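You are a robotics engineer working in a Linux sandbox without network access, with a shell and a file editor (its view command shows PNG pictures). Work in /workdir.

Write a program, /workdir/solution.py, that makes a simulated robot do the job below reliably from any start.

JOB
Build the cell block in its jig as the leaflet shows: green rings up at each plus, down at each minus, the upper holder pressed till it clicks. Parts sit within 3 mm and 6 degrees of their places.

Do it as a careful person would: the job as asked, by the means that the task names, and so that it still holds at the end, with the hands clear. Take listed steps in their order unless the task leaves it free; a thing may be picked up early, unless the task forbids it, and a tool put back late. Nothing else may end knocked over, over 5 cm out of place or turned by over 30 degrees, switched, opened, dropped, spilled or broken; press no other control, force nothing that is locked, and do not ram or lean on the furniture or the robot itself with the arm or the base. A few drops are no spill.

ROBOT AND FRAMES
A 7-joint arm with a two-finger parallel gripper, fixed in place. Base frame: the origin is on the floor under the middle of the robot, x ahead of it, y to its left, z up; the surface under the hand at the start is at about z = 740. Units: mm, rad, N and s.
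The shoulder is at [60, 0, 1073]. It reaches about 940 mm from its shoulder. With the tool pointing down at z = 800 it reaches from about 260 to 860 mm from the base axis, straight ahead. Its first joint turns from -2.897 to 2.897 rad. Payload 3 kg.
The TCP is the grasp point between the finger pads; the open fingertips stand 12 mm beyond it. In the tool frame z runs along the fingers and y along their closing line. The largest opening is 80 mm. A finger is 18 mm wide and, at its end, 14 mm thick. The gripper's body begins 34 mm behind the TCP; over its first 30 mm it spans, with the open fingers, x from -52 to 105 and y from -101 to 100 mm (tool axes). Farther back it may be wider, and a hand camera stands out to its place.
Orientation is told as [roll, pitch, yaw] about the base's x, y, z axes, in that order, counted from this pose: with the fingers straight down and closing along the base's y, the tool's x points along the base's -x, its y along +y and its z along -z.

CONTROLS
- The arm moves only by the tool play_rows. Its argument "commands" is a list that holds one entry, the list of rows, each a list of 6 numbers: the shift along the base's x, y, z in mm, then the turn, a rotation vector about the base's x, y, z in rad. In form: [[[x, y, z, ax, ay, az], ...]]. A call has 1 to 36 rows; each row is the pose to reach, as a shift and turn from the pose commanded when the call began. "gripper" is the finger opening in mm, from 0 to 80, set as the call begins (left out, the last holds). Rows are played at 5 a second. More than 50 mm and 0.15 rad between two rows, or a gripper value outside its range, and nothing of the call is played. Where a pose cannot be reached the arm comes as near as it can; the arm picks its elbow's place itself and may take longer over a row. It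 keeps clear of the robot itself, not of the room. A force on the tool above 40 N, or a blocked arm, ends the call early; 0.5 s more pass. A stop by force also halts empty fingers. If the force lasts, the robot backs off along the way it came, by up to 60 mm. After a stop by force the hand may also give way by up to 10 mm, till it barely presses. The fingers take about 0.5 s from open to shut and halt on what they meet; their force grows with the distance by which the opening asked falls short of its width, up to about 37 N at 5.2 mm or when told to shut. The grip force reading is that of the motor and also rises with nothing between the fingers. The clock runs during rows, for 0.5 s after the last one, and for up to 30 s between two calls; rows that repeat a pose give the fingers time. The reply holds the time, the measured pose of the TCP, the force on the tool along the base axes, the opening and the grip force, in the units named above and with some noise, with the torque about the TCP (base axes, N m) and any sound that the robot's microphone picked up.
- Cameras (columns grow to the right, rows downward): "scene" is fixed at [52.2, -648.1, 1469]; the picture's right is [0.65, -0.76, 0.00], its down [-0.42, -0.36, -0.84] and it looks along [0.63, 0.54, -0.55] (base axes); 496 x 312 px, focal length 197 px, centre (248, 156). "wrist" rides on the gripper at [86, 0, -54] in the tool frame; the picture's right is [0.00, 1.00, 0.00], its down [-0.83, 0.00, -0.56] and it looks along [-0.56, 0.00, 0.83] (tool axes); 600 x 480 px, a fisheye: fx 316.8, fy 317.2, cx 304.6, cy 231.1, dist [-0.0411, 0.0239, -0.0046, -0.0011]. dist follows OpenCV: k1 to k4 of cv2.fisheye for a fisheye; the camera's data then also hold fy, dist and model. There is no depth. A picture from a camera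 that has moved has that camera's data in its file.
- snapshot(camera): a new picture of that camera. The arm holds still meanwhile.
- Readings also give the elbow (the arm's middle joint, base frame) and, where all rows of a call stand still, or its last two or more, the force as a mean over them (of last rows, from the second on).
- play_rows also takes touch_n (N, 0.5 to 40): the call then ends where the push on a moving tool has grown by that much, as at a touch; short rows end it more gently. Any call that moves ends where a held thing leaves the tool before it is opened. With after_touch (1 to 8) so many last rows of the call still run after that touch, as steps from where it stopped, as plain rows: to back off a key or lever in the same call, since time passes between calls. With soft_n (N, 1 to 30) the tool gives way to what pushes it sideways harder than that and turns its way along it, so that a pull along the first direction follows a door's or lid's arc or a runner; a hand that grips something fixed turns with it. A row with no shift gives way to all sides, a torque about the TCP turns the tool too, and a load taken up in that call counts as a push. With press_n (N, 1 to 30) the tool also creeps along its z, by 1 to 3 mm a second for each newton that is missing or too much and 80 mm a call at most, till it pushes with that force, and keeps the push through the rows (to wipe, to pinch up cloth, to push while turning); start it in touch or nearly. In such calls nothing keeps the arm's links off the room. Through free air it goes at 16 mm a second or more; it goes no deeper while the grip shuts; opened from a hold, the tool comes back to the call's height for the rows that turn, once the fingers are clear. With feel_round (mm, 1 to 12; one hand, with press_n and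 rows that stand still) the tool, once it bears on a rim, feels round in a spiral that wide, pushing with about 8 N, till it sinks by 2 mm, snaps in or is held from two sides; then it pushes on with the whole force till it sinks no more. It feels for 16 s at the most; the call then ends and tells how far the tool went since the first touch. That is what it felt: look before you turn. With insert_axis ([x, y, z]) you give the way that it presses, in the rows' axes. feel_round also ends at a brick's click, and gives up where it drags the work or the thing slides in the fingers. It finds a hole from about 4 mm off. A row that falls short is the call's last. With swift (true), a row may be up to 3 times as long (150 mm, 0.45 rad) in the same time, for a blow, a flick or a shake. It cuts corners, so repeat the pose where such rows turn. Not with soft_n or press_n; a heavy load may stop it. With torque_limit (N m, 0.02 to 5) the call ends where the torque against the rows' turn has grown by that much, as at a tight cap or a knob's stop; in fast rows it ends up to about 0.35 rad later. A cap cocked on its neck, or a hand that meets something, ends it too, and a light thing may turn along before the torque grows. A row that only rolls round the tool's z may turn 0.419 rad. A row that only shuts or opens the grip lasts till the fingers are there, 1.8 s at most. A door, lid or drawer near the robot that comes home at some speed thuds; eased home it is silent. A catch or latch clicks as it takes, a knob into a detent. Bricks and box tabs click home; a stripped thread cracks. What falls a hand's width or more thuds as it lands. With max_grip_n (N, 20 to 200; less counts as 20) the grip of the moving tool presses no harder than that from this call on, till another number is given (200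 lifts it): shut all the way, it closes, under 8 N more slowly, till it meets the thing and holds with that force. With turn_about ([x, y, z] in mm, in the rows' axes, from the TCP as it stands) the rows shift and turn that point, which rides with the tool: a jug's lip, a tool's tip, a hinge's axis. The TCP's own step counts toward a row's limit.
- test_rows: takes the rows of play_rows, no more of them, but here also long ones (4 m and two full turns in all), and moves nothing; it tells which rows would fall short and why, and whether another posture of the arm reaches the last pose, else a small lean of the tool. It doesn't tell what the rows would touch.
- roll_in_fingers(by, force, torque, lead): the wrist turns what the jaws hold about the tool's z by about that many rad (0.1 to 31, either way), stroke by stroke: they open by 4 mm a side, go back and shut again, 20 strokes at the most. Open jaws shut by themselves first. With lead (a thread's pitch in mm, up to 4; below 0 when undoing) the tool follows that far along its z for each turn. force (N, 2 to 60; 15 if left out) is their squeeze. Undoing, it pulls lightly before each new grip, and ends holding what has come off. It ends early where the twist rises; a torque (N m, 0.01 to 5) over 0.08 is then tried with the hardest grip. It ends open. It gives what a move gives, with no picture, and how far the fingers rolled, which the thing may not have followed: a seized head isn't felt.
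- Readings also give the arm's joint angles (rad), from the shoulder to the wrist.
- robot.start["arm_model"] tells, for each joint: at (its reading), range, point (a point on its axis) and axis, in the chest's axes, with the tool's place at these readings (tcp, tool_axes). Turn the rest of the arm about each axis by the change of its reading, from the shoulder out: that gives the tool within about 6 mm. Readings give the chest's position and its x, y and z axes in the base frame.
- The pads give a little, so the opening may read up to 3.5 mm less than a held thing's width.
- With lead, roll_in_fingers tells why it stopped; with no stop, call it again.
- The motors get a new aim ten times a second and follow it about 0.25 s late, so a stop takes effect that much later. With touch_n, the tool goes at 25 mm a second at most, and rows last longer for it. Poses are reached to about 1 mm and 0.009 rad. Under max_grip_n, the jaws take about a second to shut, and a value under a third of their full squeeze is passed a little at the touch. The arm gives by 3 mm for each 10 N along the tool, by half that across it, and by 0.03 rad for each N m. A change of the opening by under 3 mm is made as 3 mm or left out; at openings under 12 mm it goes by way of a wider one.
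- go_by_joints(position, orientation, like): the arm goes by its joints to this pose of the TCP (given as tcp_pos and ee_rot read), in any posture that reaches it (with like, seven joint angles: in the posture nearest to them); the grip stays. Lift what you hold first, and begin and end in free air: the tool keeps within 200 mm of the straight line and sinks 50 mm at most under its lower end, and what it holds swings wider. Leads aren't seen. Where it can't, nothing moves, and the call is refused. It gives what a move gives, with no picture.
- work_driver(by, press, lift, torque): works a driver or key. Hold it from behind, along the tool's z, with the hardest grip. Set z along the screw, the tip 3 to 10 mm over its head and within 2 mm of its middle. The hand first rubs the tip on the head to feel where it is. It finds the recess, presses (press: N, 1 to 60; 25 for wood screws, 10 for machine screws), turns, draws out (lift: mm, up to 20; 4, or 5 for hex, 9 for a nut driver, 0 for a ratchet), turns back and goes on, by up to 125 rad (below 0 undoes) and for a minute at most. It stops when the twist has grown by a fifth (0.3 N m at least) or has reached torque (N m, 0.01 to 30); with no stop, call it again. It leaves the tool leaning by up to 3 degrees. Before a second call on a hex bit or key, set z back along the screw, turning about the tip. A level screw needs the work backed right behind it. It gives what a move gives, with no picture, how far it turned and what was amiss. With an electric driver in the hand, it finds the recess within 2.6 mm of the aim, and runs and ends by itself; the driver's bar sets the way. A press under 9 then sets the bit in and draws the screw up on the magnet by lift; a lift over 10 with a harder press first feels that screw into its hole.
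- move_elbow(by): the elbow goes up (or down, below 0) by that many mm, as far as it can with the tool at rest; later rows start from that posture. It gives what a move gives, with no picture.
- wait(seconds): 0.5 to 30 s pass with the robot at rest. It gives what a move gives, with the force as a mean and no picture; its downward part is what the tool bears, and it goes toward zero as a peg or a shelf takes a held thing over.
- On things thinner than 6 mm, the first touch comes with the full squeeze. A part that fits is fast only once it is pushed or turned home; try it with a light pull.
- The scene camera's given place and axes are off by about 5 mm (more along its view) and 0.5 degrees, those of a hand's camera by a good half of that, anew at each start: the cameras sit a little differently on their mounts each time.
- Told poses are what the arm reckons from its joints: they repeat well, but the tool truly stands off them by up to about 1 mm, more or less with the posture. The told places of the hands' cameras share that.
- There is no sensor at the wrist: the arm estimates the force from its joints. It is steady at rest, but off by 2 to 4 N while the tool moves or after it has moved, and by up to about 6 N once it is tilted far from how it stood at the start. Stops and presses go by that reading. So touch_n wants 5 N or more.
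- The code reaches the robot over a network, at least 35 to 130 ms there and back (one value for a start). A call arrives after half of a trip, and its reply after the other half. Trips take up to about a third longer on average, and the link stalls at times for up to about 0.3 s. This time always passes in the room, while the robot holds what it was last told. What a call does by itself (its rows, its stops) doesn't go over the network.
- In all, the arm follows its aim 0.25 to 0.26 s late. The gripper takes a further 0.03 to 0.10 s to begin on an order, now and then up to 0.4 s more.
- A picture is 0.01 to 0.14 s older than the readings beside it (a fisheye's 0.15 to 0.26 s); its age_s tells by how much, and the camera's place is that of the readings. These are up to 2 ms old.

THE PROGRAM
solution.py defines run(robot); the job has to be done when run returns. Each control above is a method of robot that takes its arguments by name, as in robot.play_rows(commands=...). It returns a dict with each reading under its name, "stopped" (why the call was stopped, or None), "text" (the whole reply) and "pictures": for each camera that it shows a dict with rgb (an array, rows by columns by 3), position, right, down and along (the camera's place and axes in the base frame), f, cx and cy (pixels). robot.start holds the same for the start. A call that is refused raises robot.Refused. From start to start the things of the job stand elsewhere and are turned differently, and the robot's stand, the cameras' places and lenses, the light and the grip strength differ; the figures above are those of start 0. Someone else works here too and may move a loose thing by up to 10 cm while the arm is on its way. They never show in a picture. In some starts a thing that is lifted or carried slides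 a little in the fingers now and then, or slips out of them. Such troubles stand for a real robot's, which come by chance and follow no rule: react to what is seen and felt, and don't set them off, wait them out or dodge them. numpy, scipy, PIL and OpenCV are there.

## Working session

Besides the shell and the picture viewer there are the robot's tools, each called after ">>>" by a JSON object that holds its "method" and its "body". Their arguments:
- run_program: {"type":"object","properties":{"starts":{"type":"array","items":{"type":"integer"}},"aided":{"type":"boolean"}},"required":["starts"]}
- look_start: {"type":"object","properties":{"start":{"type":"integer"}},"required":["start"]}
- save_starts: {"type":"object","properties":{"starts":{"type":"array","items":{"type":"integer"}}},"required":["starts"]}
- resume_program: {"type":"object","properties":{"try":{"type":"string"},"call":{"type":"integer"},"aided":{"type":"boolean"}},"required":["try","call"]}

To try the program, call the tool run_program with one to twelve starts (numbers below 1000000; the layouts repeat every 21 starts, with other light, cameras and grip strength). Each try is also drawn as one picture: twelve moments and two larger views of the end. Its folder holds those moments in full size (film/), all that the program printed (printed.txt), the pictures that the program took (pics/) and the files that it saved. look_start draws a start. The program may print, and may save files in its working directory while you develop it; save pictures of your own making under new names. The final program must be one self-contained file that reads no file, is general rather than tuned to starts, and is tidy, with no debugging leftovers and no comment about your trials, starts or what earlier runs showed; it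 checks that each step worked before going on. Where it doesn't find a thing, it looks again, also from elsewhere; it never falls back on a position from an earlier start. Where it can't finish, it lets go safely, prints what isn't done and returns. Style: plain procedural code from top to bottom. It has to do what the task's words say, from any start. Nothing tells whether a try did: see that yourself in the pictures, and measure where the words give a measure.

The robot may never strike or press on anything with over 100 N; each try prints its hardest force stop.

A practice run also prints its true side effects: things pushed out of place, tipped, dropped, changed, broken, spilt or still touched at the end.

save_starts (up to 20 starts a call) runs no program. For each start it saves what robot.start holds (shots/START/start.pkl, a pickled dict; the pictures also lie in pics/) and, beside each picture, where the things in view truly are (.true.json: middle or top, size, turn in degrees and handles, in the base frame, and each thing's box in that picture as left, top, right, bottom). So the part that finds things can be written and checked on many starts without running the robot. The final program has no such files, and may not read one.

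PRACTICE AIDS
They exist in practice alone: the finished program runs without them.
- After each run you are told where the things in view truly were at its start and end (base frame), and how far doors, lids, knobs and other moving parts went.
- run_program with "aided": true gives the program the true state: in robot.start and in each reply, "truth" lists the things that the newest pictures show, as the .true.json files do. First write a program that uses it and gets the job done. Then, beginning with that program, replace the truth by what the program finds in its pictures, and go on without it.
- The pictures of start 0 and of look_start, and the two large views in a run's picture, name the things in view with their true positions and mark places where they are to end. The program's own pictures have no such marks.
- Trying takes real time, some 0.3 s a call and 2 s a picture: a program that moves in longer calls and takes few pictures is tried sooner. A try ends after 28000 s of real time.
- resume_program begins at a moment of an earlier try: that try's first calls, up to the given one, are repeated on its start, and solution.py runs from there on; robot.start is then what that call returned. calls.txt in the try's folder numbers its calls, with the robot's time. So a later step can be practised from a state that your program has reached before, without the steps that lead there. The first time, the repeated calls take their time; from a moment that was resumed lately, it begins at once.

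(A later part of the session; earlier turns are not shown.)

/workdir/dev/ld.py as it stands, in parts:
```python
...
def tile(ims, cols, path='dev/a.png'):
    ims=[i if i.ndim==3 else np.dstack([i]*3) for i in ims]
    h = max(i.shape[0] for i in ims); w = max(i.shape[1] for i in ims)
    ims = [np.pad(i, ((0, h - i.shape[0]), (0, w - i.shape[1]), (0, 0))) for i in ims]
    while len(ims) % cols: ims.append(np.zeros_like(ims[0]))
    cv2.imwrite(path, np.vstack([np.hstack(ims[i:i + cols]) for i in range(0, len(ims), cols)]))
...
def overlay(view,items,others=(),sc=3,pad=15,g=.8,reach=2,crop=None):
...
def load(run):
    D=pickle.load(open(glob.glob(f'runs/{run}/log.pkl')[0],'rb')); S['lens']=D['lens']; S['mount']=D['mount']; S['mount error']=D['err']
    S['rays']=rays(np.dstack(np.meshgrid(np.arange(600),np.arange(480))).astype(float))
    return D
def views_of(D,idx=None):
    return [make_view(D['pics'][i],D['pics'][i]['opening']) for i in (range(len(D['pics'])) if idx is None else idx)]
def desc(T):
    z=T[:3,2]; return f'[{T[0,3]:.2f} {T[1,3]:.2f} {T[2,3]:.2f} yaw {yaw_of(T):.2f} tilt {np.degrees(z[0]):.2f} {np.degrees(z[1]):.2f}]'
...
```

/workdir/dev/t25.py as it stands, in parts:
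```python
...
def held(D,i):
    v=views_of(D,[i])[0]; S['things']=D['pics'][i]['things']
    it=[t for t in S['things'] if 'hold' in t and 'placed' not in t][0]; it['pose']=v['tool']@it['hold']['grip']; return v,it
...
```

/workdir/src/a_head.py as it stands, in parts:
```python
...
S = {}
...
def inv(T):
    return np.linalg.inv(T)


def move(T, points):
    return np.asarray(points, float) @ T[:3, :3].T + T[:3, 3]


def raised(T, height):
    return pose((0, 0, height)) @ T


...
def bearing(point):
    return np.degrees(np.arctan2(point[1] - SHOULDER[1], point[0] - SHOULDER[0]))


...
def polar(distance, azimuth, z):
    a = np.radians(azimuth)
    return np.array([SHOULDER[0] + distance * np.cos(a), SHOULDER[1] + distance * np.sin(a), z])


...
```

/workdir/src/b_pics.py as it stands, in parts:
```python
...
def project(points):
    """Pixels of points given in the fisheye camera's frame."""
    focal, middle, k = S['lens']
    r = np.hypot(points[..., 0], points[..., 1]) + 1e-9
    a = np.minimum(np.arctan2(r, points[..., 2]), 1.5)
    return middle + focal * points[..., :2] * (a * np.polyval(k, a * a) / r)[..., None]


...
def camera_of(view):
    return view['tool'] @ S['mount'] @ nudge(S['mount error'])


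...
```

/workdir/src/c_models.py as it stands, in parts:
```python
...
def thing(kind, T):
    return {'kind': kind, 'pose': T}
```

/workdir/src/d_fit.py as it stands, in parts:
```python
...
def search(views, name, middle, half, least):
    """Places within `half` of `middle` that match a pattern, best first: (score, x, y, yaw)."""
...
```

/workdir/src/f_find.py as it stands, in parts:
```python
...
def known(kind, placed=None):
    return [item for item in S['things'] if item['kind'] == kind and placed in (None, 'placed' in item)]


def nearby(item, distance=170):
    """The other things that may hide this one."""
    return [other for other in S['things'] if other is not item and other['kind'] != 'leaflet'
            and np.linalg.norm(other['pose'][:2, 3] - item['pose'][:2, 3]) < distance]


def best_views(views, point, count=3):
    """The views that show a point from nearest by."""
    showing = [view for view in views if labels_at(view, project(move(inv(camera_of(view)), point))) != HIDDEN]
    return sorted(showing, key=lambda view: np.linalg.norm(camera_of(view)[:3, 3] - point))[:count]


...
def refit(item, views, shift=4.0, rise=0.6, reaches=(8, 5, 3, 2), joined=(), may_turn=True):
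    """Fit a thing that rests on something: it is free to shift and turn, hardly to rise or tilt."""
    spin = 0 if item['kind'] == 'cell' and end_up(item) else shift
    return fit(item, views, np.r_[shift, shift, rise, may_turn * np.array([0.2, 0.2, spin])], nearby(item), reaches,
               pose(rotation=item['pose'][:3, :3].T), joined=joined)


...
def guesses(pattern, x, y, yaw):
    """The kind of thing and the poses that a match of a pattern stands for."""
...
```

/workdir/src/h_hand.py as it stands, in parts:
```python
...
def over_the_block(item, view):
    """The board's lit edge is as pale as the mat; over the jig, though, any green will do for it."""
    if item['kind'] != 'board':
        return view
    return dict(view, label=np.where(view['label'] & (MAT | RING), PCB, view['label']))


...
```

>>> {"method": "run_program", "body": {"starts": [0,2,15,17]}}

```text
start 0: the program ran to its end; ended at 948 s after 487 calls; force stops 0; side effects: none; picture: runs/018_start0/film.png
truly, at the start (base frame, mm): black lower holder middle [749.0, 282.0, 776.0], turned 16.0 degrees; green sensing board middle [703.0, 608.0, 781.0], turned -15.0 degrees; banded cell middle [726.0, -148.0, 781.0], turned 20.0 degrees; banded cell middle [644.0, -8.0, 775.0], turned 143.0 degrees; banded cell middle [726.0, -194.0, 781.0], turned 114.0 degrees; banded cell middle [680.0, -194.0, 781.0], turned 67.0 degrees; banded cell middle [833.0, 10.0, 775.0], turned -86.0 degrees; banded cell middle [572.0, 315.0, 775.0], turned -113.0 degrees; banded cell middle [680.0, -102.0, 781.0], turned -121.0 degrees; banded cell middle [789.0, 387.0, 781.0], turned -152.0 degrees; banded cell middle [776.0, 431.0, 781.0], turned 114.0 degrees; banded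 cell middle [654.0, 520.0, 775.0], turned -4.0 degrees; banded cell middle [732.0, 418.0, 781.0], turned 67.0 degrees; banded cell middle [763.0, 475.0, 781.0], turned 20.0 degrees; tabbed nickel plate middle [602.0, -401.0, 750.0], turned -99.0 degrees; tabbed nickel plate middle [547.0, -166.0, 750.0], turned 130.0 degrees
truly, at the end (base frame, mm): black lower holder middle [595.0, 150.0, 786.0], turned -90.0 degrees; green sensing board middle [595.0, 141.0, 820.0], turned -90.0 degrees; banded cell middle [577.0, 211.0, 787.0], turned 5.0 degrees; banded cell middle [577.0, 186.0, 787.0], turned -123.0 degrees; banded cell middle [577.0, 161.0, 787.0], turned -142.0 degrees; banded cell middle [577.0, 88.0, 787.0], turned 147.0 degrees; banded cell middle [613.0, 211.0, 787.0], turned -170.0 degrees; banded cell middle [612.0, 187.0, 787.0], turned -73.0 degrees; tabbed nickel plate middle [602.0, -401.0, 750.0], turned -99.0 degrees; tabbed nickel plate middle [547.0, -166.0, 750.0], turned 130.0 degrees; tabbed nickel plate middle [664.0, -277.0, 750.0], turned 84.0 degrees; blue upper holder middle [746.0, 118.0, 748.0], turned 68.0 degrees; board stand middle [700.0, 588.0, 750.0], turned 3.0 degrees; yellow cell caddy middle [754.0, 425.0, 752.0], turned -74.0 degrees
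[159 p36] >> stopped in row 4: it sank and bears again, or is held from two sides; the commanded pose is now the measured one {} n: [-0.1, -0.1, 1073.
chest axes: [[1.0, 0.0, 0.0], [0.0, 1.0, 0.0], [0.0, 0.0, 1.0]]
stopped in row 4: it sank and bears again, or is held from two sides; the commanded pose is now the measured one
board: no board was found
board: the board does not sit in its place
board: no board was found
board: no board was found
board: no board was found
Stopped: gave up on the board. Not done: board; upper holder; nickel plate 1; nickel plate 2; nickel plate 3
[487 p130] END 948.0

start 2: the program ran to its end; ended at 828 s after 410 calls; force stops 0; side effects: none; picture: runs/018_start2/film.png
truly, at the start (base frame, mm): black lower holder middle [742.0, 299.0, 776.0], turned -94.0 degrees; green sensing board middle [705.0, 633.0, 781.0], turned -20.0 degrees; banded cell middle [843.0, -115.0, 775.0], turned 11.0 degrees; banded cell middle [687.0, -78.0, 781.0], turned -46.0 degrees; banded cell middle [716.0, -136.0, 781.0], turned 95.0 degrees; banded cell middle [672.0, -122.0, 781.0], turned 48.0 degrees; banded cell middle [835.0, -4.0, 775.0], turned -128.0 degrees; banded cell middle [614.0, 395.0, 775.0], turned -128.0 degrees; banded cell middle [702.0, -35.0, 781.0], turned -140.0 degrees; banded cell middle [723.0, 440.0, 781.0], turned 165.0 degrees; banded cell middle [744.0, 482.0, 781.0], turned 71.0 degrees; banded cell middle [524.0, 450.0, 775.0], turned 76.0 degrees; banded cell middle [703.0, 502.0, 781.0], turned 24.0 degrees; banded cell middle [764.0, 523.0, 781.0], turned -23.0 degrees; tabbed nickel plate middle [506.0, -279.0, 750.0], turned 73.0 degrees; tabbed nickel plate middle [504.0, -140.0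, 750.0], turned -86.0 degrees
truly, at the end (base frame, mm): black lower holder middle [596.0, 200.0, 786.0], turned -90.0 degrees; green sensing board middle [685.0, 609.0, 781.0], turned -3.0 degrees; banded cell middle [613.0, 212.0, 787.0], turned 41.0 degrees; banded cell middle [578.0, 163.0, 787.0], turned -46.0 degrees; banded cell middle [578.0, 237.0, 787.0], turned -161.0 degrees; banded cell middle [578.0, 138.0, 787.0], turned 139.0 degrees; banded cell middle [613.0, 163.0, 787.0], turned -113.0 degrees; banded cell middle [578.0, 261.0, 787.0], turned -159.0 degrees; banded cell middle [578.0, 187.0, 787.0], turned -19.0 degrees; banded cell middle [613.0, 138.0, 787.0], turned 13.0 degrees; banded cell middle [614.0, 261.0, 787.0], turned -169.0 degrees; banded cell middle [578.0, 212.0, 787.0], turned 31.0 degrees; banded cell middle [613.0, 237.0, 787.0], turned -160.0 degrees; tabbed nickel plate middle [506.0, -279.0, 750.0], turned 73.0 degrees; tabbed nickel plate middle [504.0, -140.0, 750.0], turned -86.0 degrees; tabbed nickel plate middle [749.0, -324.0, 750.0], turned -162.0 degrees
board: no board was found
board: no board was found
board: no board was found
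board: no board was found
board: no board was found
Stopped: gave up on the board. Not done: board; upper holder; nickel plate 1; nickel plate 2; nickel plate 3
[410 p117] END 828.0

start 15: the program ran to its end; ended at 804 s after 448 calls; force stops 0; side effects: none; picture: runs/018_start15/film.png
truly, at the start (base frame, mm): black lower holder middle [728.0, -335.0, 776.0], turned 87.0 degrees; green sensing board middle [852.0, 22.0, 781.0], turned -76.0 degrees; banded cell middle [496.0, -630.0, 775.0], turned -149.0 degrees; banded cell middle [292.0, -501.0, 775.0], turned 42.0 degrees; banded cell middle [421.0, -604.0, 781.0], turned 71.0 degrees; banded cell middle [387.0, -573.0, 781.0], turned 24.0 degrees; banded cell middle [574.0, -507.0, 775.0], turned -107.0 degrees; banded cell middle [689.0, -184.0, 775.0], turned -79.0 degrees; banded cell middle [449.0, -505.0, 781.0], turned -164.0 degrees; banded cell middle [837.0, -258.0, 781.0], turned 147.0 degrees; banded cell middle [870.0, -226.0, 781.0], turned 53.0 degrees; banded cell middle [752.0, -57.0, 775.0], turned -156.0 degrees; banded cell middle [838.0, -193.0, 781.0], turned 6.0 degrees; banded cell middle [903.0, -193.0, 781.0], turned -41.0 degrees; tabbed nickel plate middle [372.0, -399.0, 750.0], turned 20.0 degrees; tabbed nickel plate middle [231.0, -579.0, 750.0], turned -36.0 degrees
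truly, at the end (base frame, mm): black lower holder middle [562.0, -279.0, 786.0], turned 45.0 degrees; banded cell middle [523.0, -293.0, 787.0], turned 58.0 degrees; banded cell middle [575.0, -241.0, 787.0], turned 117.0 degrees; banded cell middle [540.0, -276.0, 787.0], turned 71.0 degrees; banded cell middle [558.0, -258.0, 787.0], turned -109.0 degrees; banded cell middle [505.0, -310.0, 787.0], turned -55.0 degrees; banded cell middle [592.0, -224.0, 787.0], turned 158.0 degrees; banded cell middle [531.0, -336.0, 787.0], turned 34.0 degrees; tabbed nickel plate middle [527.0, -314.0, 835.0], turned 45.0 degrees; tabbed nickel plate middle [562.0, -279.0, 835.0], turned 46.0 degrees; tabbed nickel plate middle [596.0, -244.0, 835.0], turned 45.0 degrees; blue upper holder middle [562.0, -279.0, 821.0], turned 45.0 degrees; yellow cell caddy middle [435.0, -555.0, 752.0], turned -133.0 degrees; leaflet middle [837.0, -511.0, 873.0], turned -132.0 degrees; yellow cell caddy middle [854.0, -210.0, 752.0], turned -135.0 degrees
The cell block is built.
[448 p93] END 804.2

start 17: the program ran to its end; ended at 948 s after 477 calls; force stops 0; side effects: none; picture: runs/018_start17/film.png
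truly, at the start (base frame, mm): black lower holder middle [737.0, 318.0, 776.0], turned 138.0 degrees; green sensing board middle [666.0, 610.0, 781.0], turned -17.0 degrees; banded cell middle [869.0, -61.0, 775.0], turned 69.0 degrees; banded cell middle [658.0, -69.0, 781.0], turned -5.0 degrees; banded cell middle [718.0, -95.0, 781.0], turned 136.0 degrees; banded cell middle [675.0, -112.0, 781.0], turned 89.0 degrees; banded cell middle [739.0, 66.0, 775.0], turned -172.0 degrees; banded cell middle [465.0, 353.0, 775.0], turned -129.0 degrees; banded cell middle [641.0, -26.0, 781.0], turned -99.0 degrees; banded cell middle [754.0, 434.0, 781.0], turned -166.0 degrees; banded cell middle [752.0, 479.0, 781.0], turned 100.0 degrees; banded cell middle [486.0, 405.0, 775.0], turned -20.0 degrees; banded cell middle [706.0, 478.0, 781.0], turned 53.0 degrees; banded cell middle [750.0, 525.0, 781.0], turned 6.0 degrees; tabbed nickel plate middle [678.0, -353.0, 750.0], turned -19.0 degrees; tabbed nickel plate middle [828.0, 71.0, 750.0], turned -120.0 degrees
truly, at the end (base frame, mm): black lower holder middle [594.0, 199.0, 786.0], turned 90.0 degrees; green sensing board middle [619.0, 564.0, 757.0], turned 6.0 degrees; banded cell middle [612.0, 212.0, 787.0], turned 83.0 degrees; banded cell middle [576.0, 261.0, 787.0], turned -49.0 degrees; banded cell middle [577.0, 236.0, 787.0], turned -100.0 degrees; banded cell middle [577.0, 187.0, 787.0], turned 165.0 degrees; banded cell middle [612.0, 163.0, 787.0], turned -157.0 degrees; banded cell middle [576.0, 162.0, 787.0], turned 126.0 degrees; banded cell middle [577.0, 138.0, 787.0], turned -13.0 degrees; banded cell middle [612.0, 261.0, 787.0], turned -169.0 degrees; banded cell middle [577.0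, 212.0, 787.0], turned -66.0 degrees; banded cell middle [612.0, 138.0, 787.0], turned 79.0 degrees; banded cell middle [612.0, 236.0, 787.0], turned -114.0 degrees; tabbed nickel plate middle [678.0, -353.0, 750.0], turned -19.0 degrees; tabbed nickel plate middle [828.0, 71.0, 750.0], turned -120.0 degrees; tabbed nickel plate middle [481.0, 24.0, 750.0], turned -72.0 degrees
board: no board was found
board: the board would not go in
board: no board was found
board: no board was found
board: no board was found
Stopped: gave up on the board. Not done: board; upper holder; nickel plate 1; nickel plate 2; nickel plate 3
[477 p129] END 948.1
```

```bash
cd /workdir; for s in 0 2 17; do echo == $s; sed -n '/STEP board/,$p' runs/018_start$s/full.txt | grep -v CHECK | cut -c1-190 | head -60; done; echo == 15;  sed -n '/STEP board/,$p' runs/018_start15/full.txt | grep -v CHECK | cut -c1-150 | head -42
```

```text
== 0
[314 p65] STEP board
[318 p67] locate board [ 0.57  1.06 -0.14] 0.93
[318 p67] chips -0.8112384784674602
[318 p67] locate board [-0.08 -0.19  0.46] 0.89
[318 p67] draw in [703.53 609.59 747.04] [  9.97   6.41 -36.44] [ 0.  0. 25.] [-20.    -0.    70.08]
[320 p68] locate stand [-0.69 -0.76  0.06] 0.67
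[322 p69] locate stand [ 3.76 -0.59 -1.51] 0.6
[327 p69] pick board [-0.06  0.18 -0.46 -0.07  0.11 -0.1 ] width 0.9 36.1
board: no board was found
[364 p85] STEP board
[368 p87] locate board [ 0.78 -1.92  1.91] 0.66
[368 p87] chips -0.7823963362778981
[368 p87] locate board [-0.16 -1.6  -1.24] 0.62
[368 p87] PART board [701.34 587.3  748.73] [182.12   1.11 -29.98] [-20.   -0.   69.5]
[370 p88] locate stand [-0.12  0.19 -0.29] 0.92
[372 p89] locate stand [ 0.25 -0.06  0.04] 0.93
[376 p89] pick board [ 0.1   0.27 -0.14  0.26 -0.11 -0.  ] width 0.9 36.7
[379 p90] grip [ -0.05  -0.89   1.36   0.61 -13.26   0.41] [0.44, 0.6, 0.41, 0.4, 0.46, 0.4, 0.51, 0.44, 0.52, 0.28, 0.44]
[379 p90] base [-0.13  0.26  0.1   0.06  0.07  0.11] 0.75
[383 p90] settled [ 0.1   0.11  0.38 -0.02  0.18 -0.17] [4.1, 0.2, 1.1]
[384 p90] down [ 15.29   0.38 -18.13   0.15  -0.04  -0.04] [3.0, 1.0, 1.8]
[385 p91] grip [0.04 0.24 0.04 0.13 0.06 0.06] [0.49, 0.35, 0.33, 0.36, 0.34, 0.3, 0.39, 0.31, 0.41, 0.26, 0.33]
[387 p92] grip [-0.09 -0.38 -0.24 -0.2  -0.1   0.14] [0.41, 0.32, 0.31, 0.28, 0.27, 0.28, 0.33, 0.26, 0.22, 0.31, 0.21]
[387 p92] base [ 0.35  0.04  0.11 -0.02  0.01 -0.04] 0.8
[393 p92] settled [-0.   -0.38 -0.01 -0.03  0.07 -0.12] [2.8, -1.3, 0.3]
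[394 p92] down [ 10.78  -0.63 -12.51   0.18   0.24  -0.04] [3.8, 0.8, 4.0]
[395 p93] grip [ 0.11 -0.08  0.14 -0.08  0.14  0.09] [0.44, 0.38, 0.22, 0.31, 0.3, 0.3, 0.26, 0.24, 0.26, 0.26, 0.24]
[397 p94] grip [-0.03 -0.29 -0.08 -0.15 -0.03 -0.03] [0.41, 0.34, 0.27, 0.3, 0.28, 0.28, 0.28, 0.29, 0.3, 0.32, 0.18]
[397 p94] base [-0.03 -0.02  0.1   0.01  0.03  0.02] 0.82
[403 p94] settled [ 0.15 -0.01 -0.17 -0.09  0.09  0.01] [1.3, 1.3, 2.2]
[404 p94] down [ 0.24 -0.72 -4.83  0.06  0.6  -0.17] [2.0, -2.1, 4.2]
[405 p95] grip [ 0.13  0.74  0.31  0.45  0.19 -0.97] [0.41, 0.36, 0.29, 0.27, 0.32, 0.31, 0.39, 0.31, 0.34, 0.29, 0.29]
[409 p96] placed [ 1.06 -7.5   0.96] [-0.21 -0.02  0.86] 0.64
[411 p97] placed [ 0.75 -9.35  7.29] [-0.38 -0.02  0.88] 0.29
[413 p98] placed [0.26 2.19 3.57] [-0.68 -0.13  0.98] 0.24
board: the board does not sit in its place
[431 p106] STEP board
board: no board was found
[449 p114] STEP board
board: no board was found
[467 p122] STEP board
board: no board was found
Stopped: gave up on the board. Not done: board; upper holder; nickel plate 1; nickel plate 2; nickel plate 3
[487 p130] END 948.0
== 2
[288 p65] STEP board
[292 p67] locate board [ 1.11  0.08 -0.78] 0.92
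[292 p67] chips 0.8511438024229934
[292 p67] locate board [ 0.04  0.12 -0.07] 0.92
[292 p67] draw in [704.19 635.28 747.59] [  4.8    4.18 -49.82] [ 0.  0. 25.] [-72.    -0.    71.17]
[294 p68] locate stand [ 1.83 -1.94 -1.63] 0.96
[296 p69] locate stand [-0.79  0.41  0.03] 0.81
[299 p69] pick board [ 0.1   0.07  0.54 -0.07 -0.06 -0.06] width 0.7 31.7
board: no board was found
[336 p85] STEP board
board: no board was found
[354 p93] STEP board
board: no board was found
[372 p101] STEP board
board: no board was found
[390 p109] STEP board
board: no board was found
Stopped: gave up on the board. Not done: board; upper holder; nickel plate 1; nickel plate 2; nickel plate 3
[410 p117] END 828.0
== 17
[296 p65] STEP board
[300 p67] locate board [ 0.22  0.74 -0.21] 0.85
[300 p67] chips 0.7324988967261652
[300 p67] locate board [0.02 0.05 0.04] 0.86
[300 p67] draw in [665.06 610.11 746.16] [180.88   0.57 -37.  ] [ 0.  0. 18.] [-0.    0.   70.08]
[302 p68] locate stand [-0.93 -0.46  0.36] 0.96
[304 p69] locate stand [ 0.25  0.12 -0.26] 0.97
[310 p69] pick board [ 0.17 -0.12  0.17  0.24  0.07  0.21] width 0.8 43.7
board: no board was found
[347 p85] STEP board
[351 p87] locate board [ 0.1   0.76 -0.2 ] 0.71
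[351 p87] chips 0.6413092879838337
[351 p87] locate board [0.02 0.32 0.07] 0.77
[351 p87] PART board [640.81 586.39 745.49] [179.86  -0.04 -14.  ] [ 0.   -0.   68.17]
[353 p88] locate stand [-0.87 -0.19  1.01] 0.99
[355 p89] locate stand [ 0.59 -0.07 -0.21] 0.98
[358 p89] pick board [ 0.16 -0.55  0.15  0.36 -0.03  0.07] width 0.8 43.5
[361 p90] grip [  8.73  -0.39  -5.68  -0.51 -16.49  -0.04] [0.46, 0.46, 0.4, 0.38, 0.33, 0.3, 0.42, 0.5, 0.48, 0.29, 0.28]
[361 p90] base [-0.37 -0.34  0.71 -0.09 -0.01  0.1 ] 0.81
[367 p90] settled [-0.21 -0.22  0.73  0.13 -0.11 -0.18] [2.1, 2.8, 0.7]
[368 p90] down [ 11.69   1.23 -27.51   0.36   0.87  -0.25] [1.5, 2.8, 0.4]
[369 p91] grip [-5.59  1.08 17.64 -0.86 10.66 -0.86] [0.41, 0.4, 0.38, 0.37, 0.41, 0.45, 0.5, 0.38, 0.43, 0.38, 0.23]
[371 p92] grip [-2.66  0.29  7.85  0.05 -2.69  0.12] [0.4, 0.43, 0.43, 0.42, 0.43, 0.4, 0.4, 0.38, 0.39, 0.31, 0.43]
[371 p92] base [ 0.09  0.16  0.29 -0.05 -0.09 -0.05] 0.76
[377 p92] settled [ 0.3  -0.28  0.08  0.    0.03 -0.22] [1.3, 2.1, 0.0]
[378 p92] down [ 0.46  0.48 -5.48  0.28  0.72 -0.32] [1.2, 3.3, 0.5]
[379 p93] grip [-8.37  0.09  7.33  0.14 21.94 -0.18] [0.51, 0.49, 0.52, 0.36, 0.48, 0.43, 0.65, 0.44, 0.51, 0.62, 0.46]
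[381 p94] grip [  6.48   0.08  -4.93  -0.06 -17.46   0.21] [0.51, 0.42, 0.34, 0.44, 0.4, 0.37, 0.38, 0.57, 0.4, 0.38, 0.34]
[381 p94] base [ 0.15  0.02  0.25 -0.06 -0.01  0.03] 0.78
[387 p94] settled [ 0.13  0.3  -0.12  0.13 -0.4  -0.43] [2.1, 1.9, -1.0]
[388 p94] down [  2.48   0.12 -10.19   0.26   0.29  -0.31] [1.3, 2.2, 0.2]
[389 p95] grip [-4.54 -0.45 -0.84 -0.23 19.58 -0.22] [0.58, 0.59, 0.48, 0.59, 0.53, 0.53, 0.39, 0.55, 0.41, 0.45, 0.65]
[391 p96] grip [-0.07  0.08 -0.02  0.09 -0.02 -0.08] [0.57, 0.54, 0.45, 0.47, 0.47, 0.46, 0.51, 0.39, 0.51, 0.46, 0.49]
[391 p96] base [ 0.04  0.01  0.52 -0.02 -0.07  0.04] 0.77
[397 p96] settled [ 0.44 -0.06 -0.56  0.04 -0.05 -0.15] [1.5, 1.2, -0.1]
[398 p96] down [ -1.82   0.87 -28.01   0.26   0.3   -0.37] [0.8, 2.1, -1.2]
[399 p97] grip [ 1.85  0.38 -4.27  0.37  5.94 -0.21] [0.57, 0.59, 0.54, 0.56, 0.52, 0.5, 0.57, 0.37, 0.61, 0.53, 0.51]
board: the board would not go in
[421 p105] STEP board
board: no board was found
[439 p113] STEP board
board: no board was found
[457 p121] STEP board
board: no board was found
Stopped: gave up on the board. Not done: board; upper holder; nickel plate 1; nickel plate 2; nickel plate 3
[477 p129] END 948.1
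== 15
[301 p65] STEP board
[305 p67] locate board [ 0.76 -0.29  0.18] 0.91
[305 p67] chips 0.6250116534396946
[305 p67] locate board [ 0.04 -0.01  0.09] 0.92
[305 p67] PART board [851.93  21.77 746.53] [103.95  -0.    -0.  ] [-0. -0. 67.]
[307 p68] locate stand [-0.51 -0.18  0.93] 0.86
[309 p69] locate stand [ 0.09 -0.13 -0.26] 0.92
[313 p69] pick board [ 0.14 -0.23 -0.52  0.02  0.1  -0.16] width 0.7 37.3
[316 p70] grip [ 0.45 -0.4   3.64 -0.74  1.12 -0.3 ] [0.72, 0.74, 0.53, 0.61, 0.61, 0.6, 0.64, 0.7, 0.64, 0.62, 0.5]
[316 p70] base [ 0.61 -0.18  0.72  0.06 -0.06  0.04] 0.78
[319 p70] settled [ 0.03 -0.07 -0.21 -0.08  0.17  0.14] [-1.4, 1.4, -0.8]
[320 p70] down [ 0.19 -0.21  0.79 -0.08  0.17  0.03] [-0.5, 1.1, -1.4]
[321 p71] grip [-0.1   0.21 -0.05  0.29 -0.01 -0.16] [0.62, 0.58, 0.53, 0.56, 0.39, 0.47, 0.46, 0.55, 0.5, 0.52, 0.15]
[325 p72] placed [-1.89 -0.87  2.58] [ 0.    0.   -0.15] 0.82
[325 p72] STEP upper holder
[327 p73] base [-0.28 -0.22  0.59  0.08 -0.04 -0.04] 0.73
[327 p73] nearer upper holder [ 549.73 -430.5   740.11] [41.87  0.    0.  ] [0. 0. 0.] [619.94   8.08 740.  ]
[329 p74] locate upper holder [ 0.26 -0.79  0.45] 0.86
[331 p75] locate upper holder [-0.11  0.01 -0.47] 0.8
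[337 p75] pick upper holder [-0.43  0.11  0.55 -0.19  0.19 -0.31] width 59.8 36.9
[340 p76] grip [-0.22 -0.49  0.18  0.14  0.85  0.1 ] [0.89, 0.83, 0.77, 0.77, 0.77, 0.1, -0.12, 0.77, 0.77, 0.77, 0.77]
[342 p76] set down [ 0.02  0.13 -0.27  0.06  0.05 -0.13] [-2.2, -0.1, 3.9]
[344 p76] PART upper holder [619.94   8.08 740.  ] [30.  0.  0.] [ 0.   0.  14.5]
[346 p77] locate upper holder [-0.11  0.13  0.86] 0.94
[348 p78] locate upper holder [ 0.26  0.4  -0.68] 0.88
[352 p78] pick upper holder [ 0.23  0.03 -0.42 -0.02 -0.19  0.02] width 59.6 36.6
[355 p79] grip [-0.28 -0.52  0.77  0.1   0.21 -0.13] [0.95, 0.89, 0.83, 0.83, 0.81, 0.81, 0.83, 0.83, 0.81, 0.83, 0.8]
[355 p79] base [-0.14  0.45  0.45  0.    0.   -0.  ] 0.75
[361 p79] settled [ 0.61 -0.21  0.03  0.23 -0.17 -0.42] [-1.6, 0.5, -1.2]
[362 p79] down [ 0.01 -0.62 -4.06  0.51 -0.28 -0.42] [-2.7, 1.5, -0.1]
[366 p80] resting [0.88 0.14 4.78] 0.97
[369 p80] press 3 [1.49 0.01 5.4 ] [-2.1, 1.0, 5.8]
[370 p80] press 1 [1.49 0.01 5.4 ] [-1.3, 0.7, 8.4]
[371 p80] press -1 [1.29 0.01 5.3 ] [0.8, 1.7, 12.1]
[372 p80] press -3 [1.19 0.21 4.9 ] [2.3, 1.1, 15.1]
[373 p80] >> None {'heard': 'snap'} 
[373 p80] press -5 [0.79 0.41 0.8 ] [3.6, 3.0, 11.5]
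[376 p81] placed [ 0.14  0.21 -0.03] [-0.02  0.18  0.42] 0.92
[376 p81] STEP nickel plate 1
[376 p81] PART plate [ 221.34 -695.58  739.74] [-33.22   0.     0.  ] [ 0.  0. 15.]
[378 p82] locate plate [-0.22  0.    0.67] 0.94
[380 p83] locate plate [0.07 0.09 0.11] 0.91
```

```bash
cd /workdir && cat > dev/t28.py <<'E'
exec(open('/workdir/dev/ld.py').read())
exec(open('dev/t25.py').read().split("if __name__")[0])
ims=[]
def raw(v,sc,c): 
    x0,y0,x1,y1=c
    return cv2.resize((255*np.clip(v['rgb'][y0:y1,x0:x1,::-1]/255.,0,1)**.8).astype(np.uint8),None,fx=sc,fy=sc,interpolation=cv2.INTER_CUBIC)
for run,idx in (('018_start0',(90,91,95,97)),('018_start17',(90,91,93,97)),('018_start15',(70,71,72,69))):
  D=load(run)
  for i in idx:
    v=views_of(D,[i])[0]; S['things']=D['pics'][i]['things']
    try:
        v,it=held(D,i); ims.append(overlay(over_the_block(it,v),[it],nearby(it),sc=1.25,crop=(130,0,480,440)))
    except Exception as e: ims.append(raw(v,1.25,(130,0,480,440)))
tile(ims,4)
E
python dev/t28.py
```

```text
(no output)
```

View /workdir/dev/a.png

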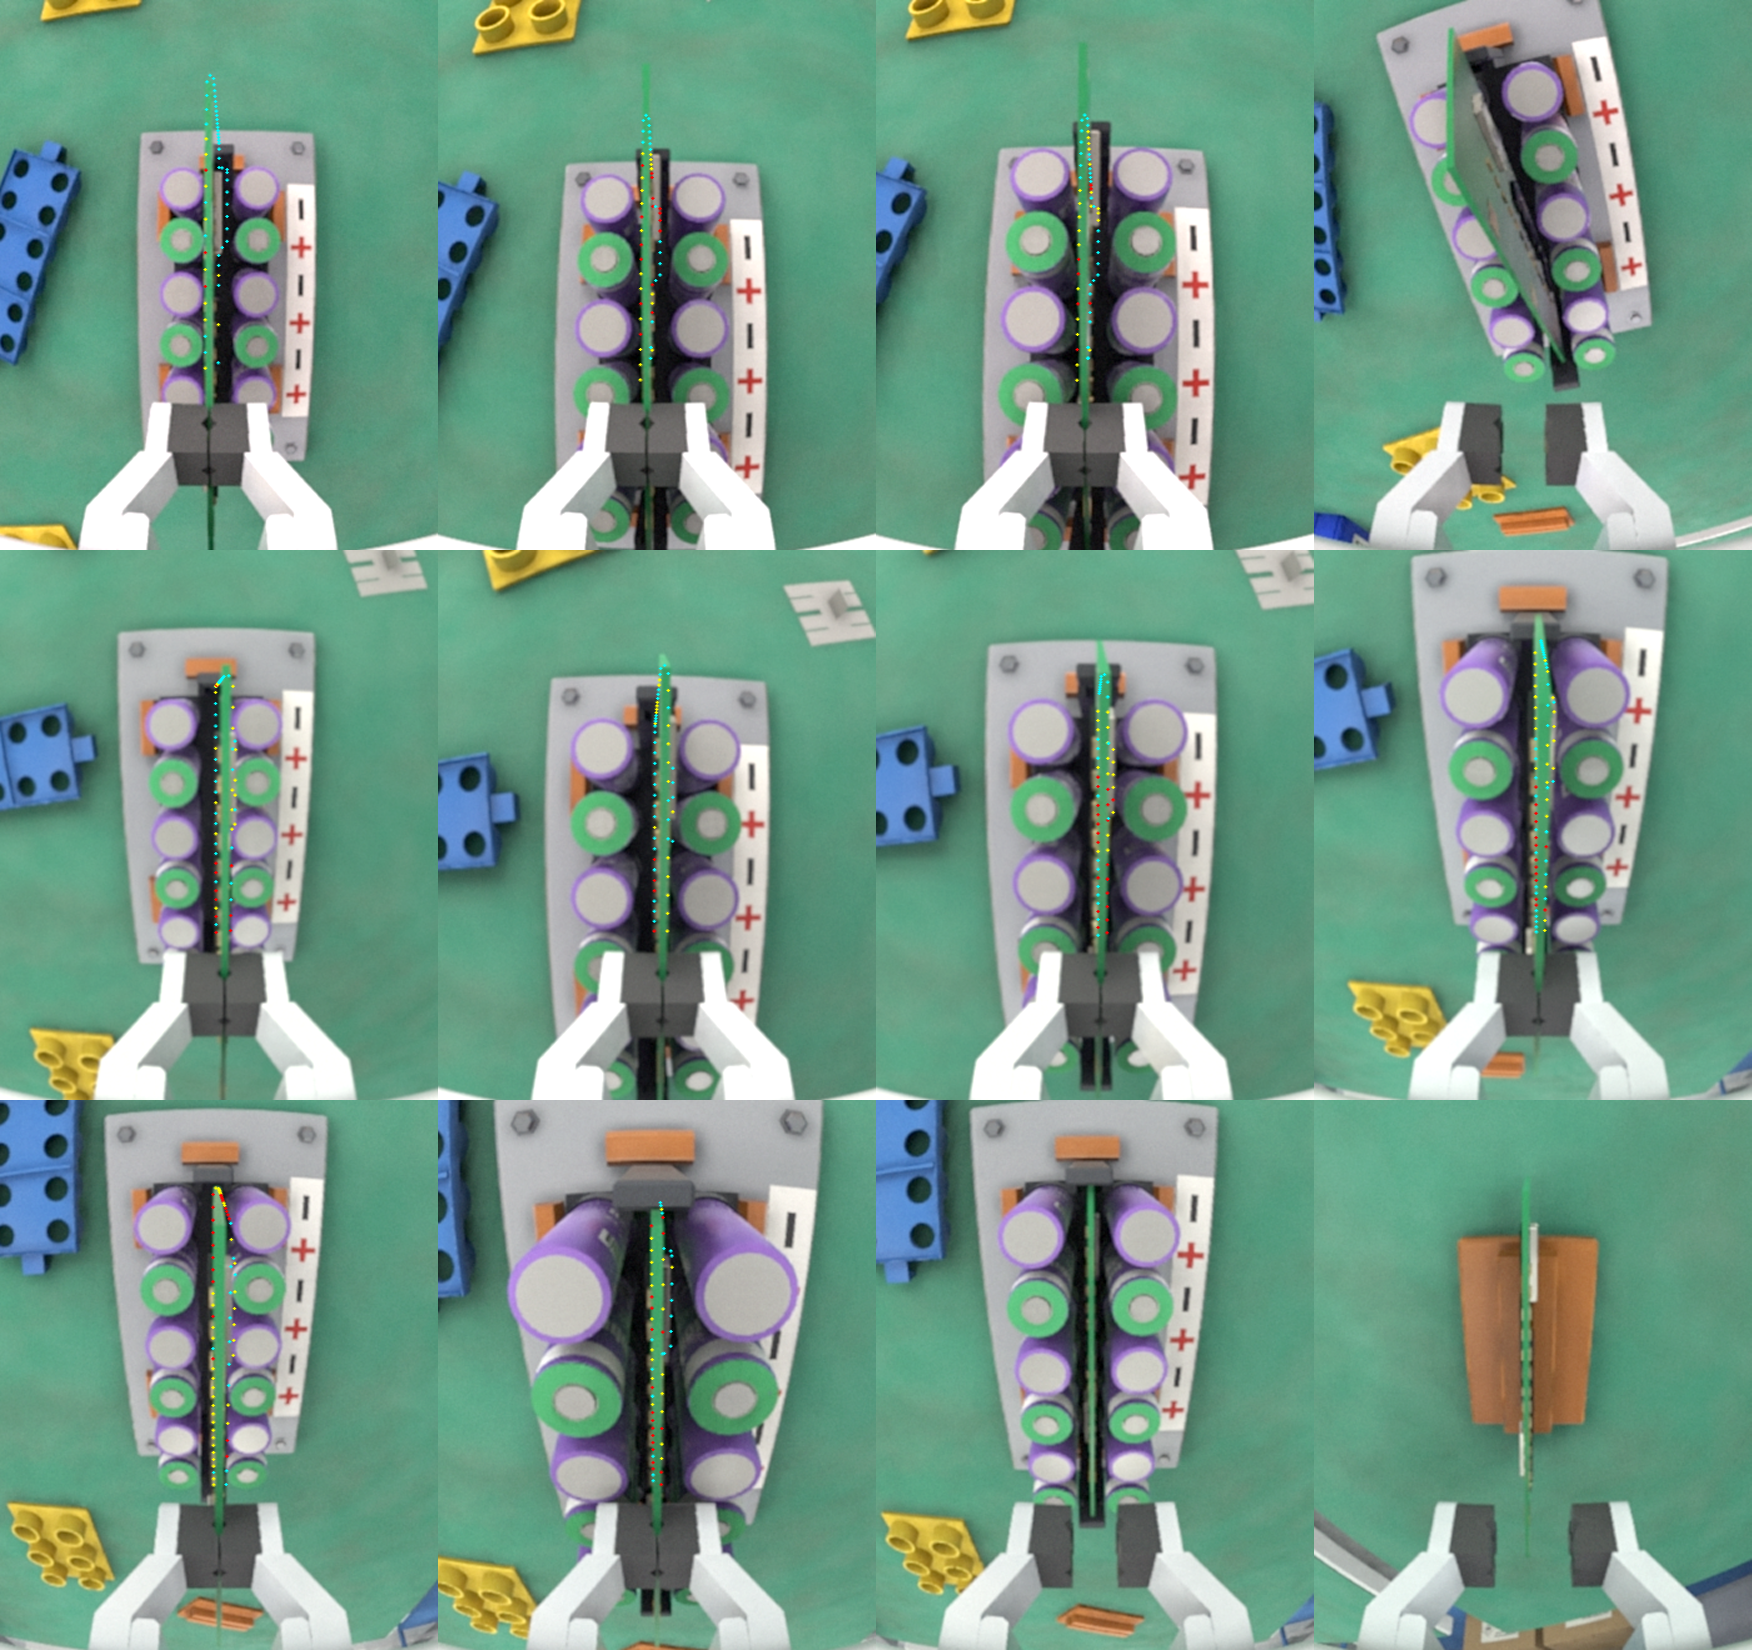

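```bash
cd /workdir && cat > dev/t28.py <<'E'
exec(open('/workdir/dev/ld.py').read())
exec(open('dev/t25.py').read().split("if __name__")[0])
ims=[]
D=load('018_start0')
for i in (66,67):
    v=views_of(D,[i])[0]; S['things']=D['pics'][68]['things']
    ims.append(overlay(v,known('board')+known('stand'),sc=3,crop=(140,60,460,330)))
for run,idx in (('018_start2',range(70,78)),('018_start17',range(70,78))):
    D=load(run); V=views_of(D,idx); S['things']=D['pics'][idx[0]]['things']; S['jig']=known('jig')[0]; jig=S['jig']['pose']
    b=known('board')[0]; print(desc(b['pose']))
    S['things']=[t for t in S['things'] if t['kind'] not in('board','stand')]
    for sc,x,y,yaw in search(V,'stand',polar(600, bearing(jig[:3, 3]) - 8, 0), 640, 0.3)[:4]:
        kind,poses=guesses('stand',x,y,yaw); sh=best_views(V,poses[0][:3,3])
        print(round(sc,2),x,y,yaw,[round(refit(thing(kind,T),sh)[1],2) for T in poses])
    sh=best_views(V,b['pose'][:3,3])
    print(refit(b,sh)[1])
    for v in sh[:2]: ims.append(overlay(v,[b,thing('stand',raised(b['pose'],-7.5))],sc=4,pad=40))
tile(ims,2)
E
python dev/t28.py
```

```text
[679.27 610.70 747.59 yaw -3.20 tilt -0.07 -0.79]
0.82 716.1085250729202 595.845448774839 0.0 [np.float64(0.04), np.float64(0.06), np.float64(0.15), np.float64(0.18), np.float64(0.07), np.float64(0.06)]
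0.3 576.1085250729202 135.84544877483907 135.0 [0.0, 0.0, 0.0, np.float64(0.04), np.float64(0.08), np.float64(0.07)]
0.5693430656934306
[640.41 585.25 746.16 yaw -0.12 tilt -0.24 -0.89]
0.82 652.3666024781802 568.688550578973 0.0 [np.float64(0.06), np.float64(0.22), np.float64(0.17), np.float64(0.36), np.float64(0.18), np.float64(0.09)]
0.31 574.3666024781802 132.6885505789731 135.0 [0.0, 0.0, 0.0, np.float64(0.05), np.float64(0.07), np.float64(0.06)]
0.41566265060240964
```

View /workdir/dev/a.png

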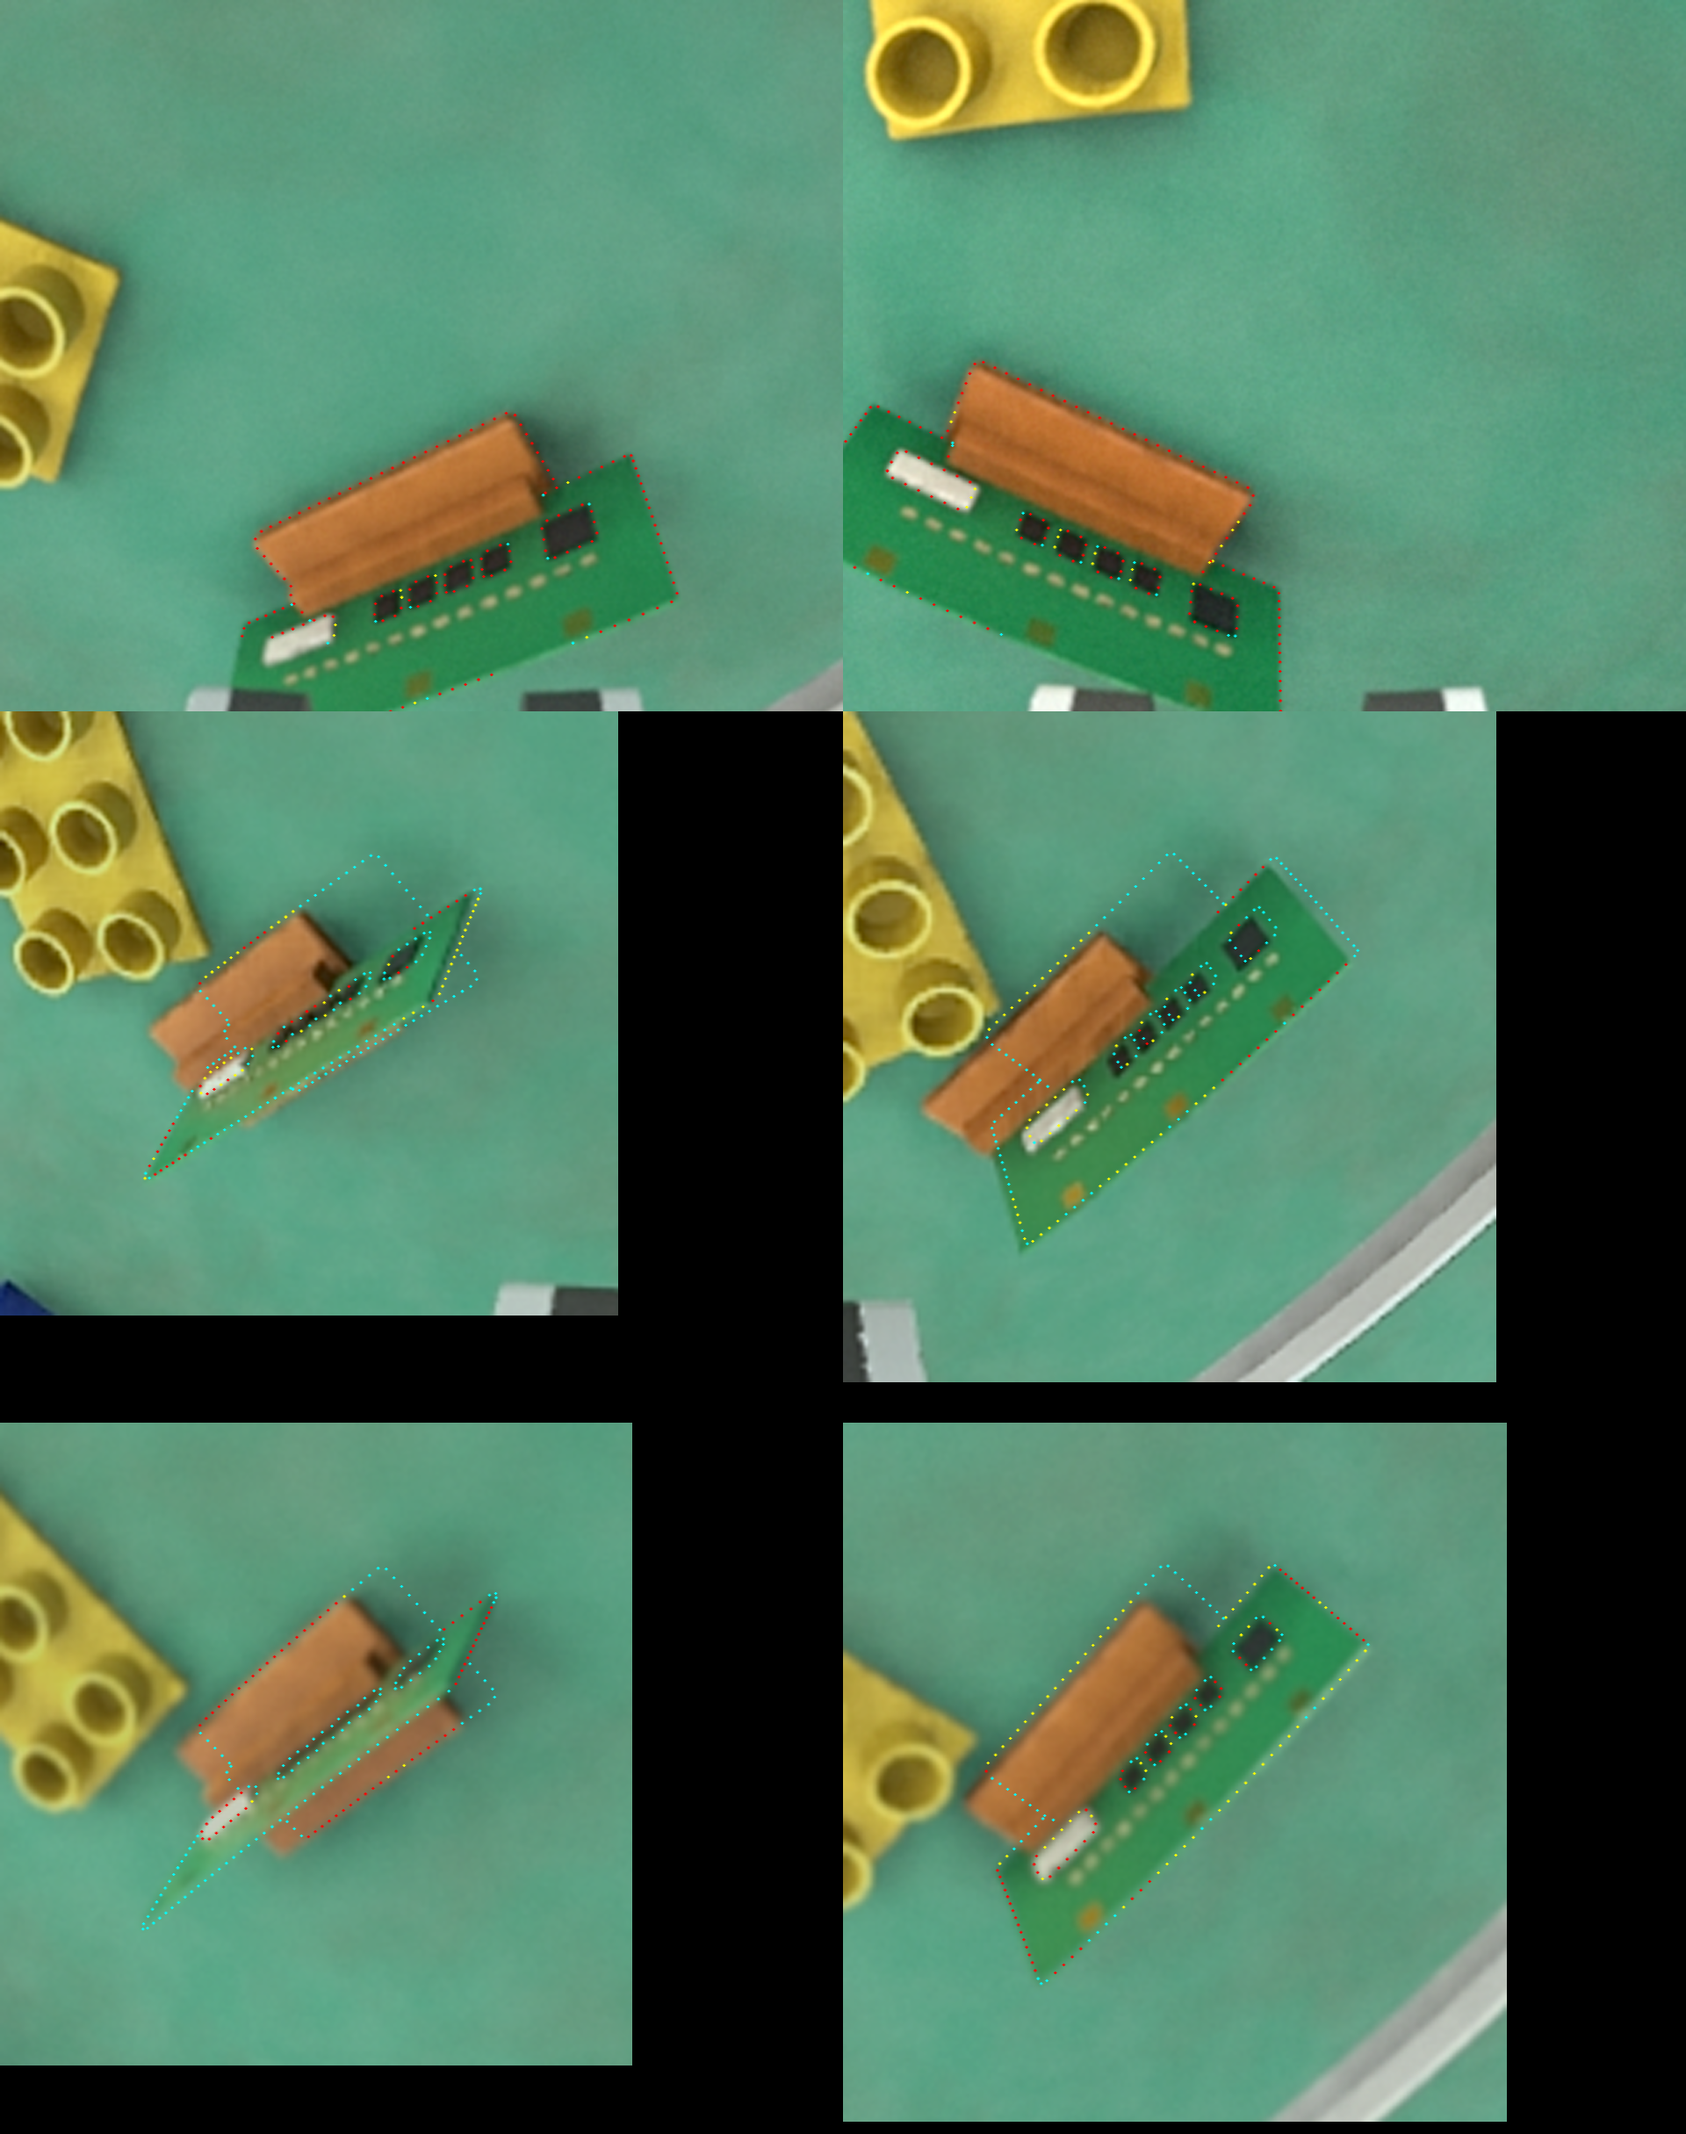

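```bash
cd /workdir && cat > dev/t28.py <<'E'
exec(open('/workdir/dev/ld.py').read())
ims=[]
def rect(v,T,y,sc=5):
    x,z=np.meshgrid(np.arange(-85,85,1/sc),np.arange(72,-5,-1/sc))
    px=project(move(inv(camera_of(v))@T,np.dstack([x,np.full_like(x,y),z]))).astype(np.float32)
    im=cv2.remap(np.clip(v['rgb'][...,::-1],0,255).astype(np.uint8),px,None,cv2.INTER_CUBIC)
    for k in range(-80,81,10): cv2.line(im,((k+85)*sc,0),((k+85)*sc,12 if k else 30),(0,0,255),1)
    for k in range(0,71,10): cv2.line(im,(0,(72-k)*sc),(12,(72-k)*sc),(0,0,255),1)
    return im
for run,idx,ref in (('018_start15',(66,67),68),('013_start16',(0,1),2),('018_start2',(66,67),68),('018_start17',(66,67),68)):
    D=load(run); S['things']=D['pics'][ref]['things']; b=known('board')[0]
    for v in views_of(D,idx):
        c=move(inv(b['pose']),camera_of(v)[:3,3]); print(run,c)
        ims.append(rect(v,b['pose'],np.sign(c[1])*2))
tile(ims,2)
E
python dev/t28.py
```

```text
018_start15 [ -65.58 -110.43  215.19]
018_start15 [  65.13 -110.98  215.17]
013_start16 [ -75.07 -117.15  213.05]
013_start16 [  24.12 -138.33  213.73]
018_start2 [ -91.24 -166.34  218.3 ]
018_start2 [  24.16 -190.9   219.19]
018_start17 [ -74.99 -130.15  217.16]
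018_start17 [  45.61 -146.68  217.02]
```

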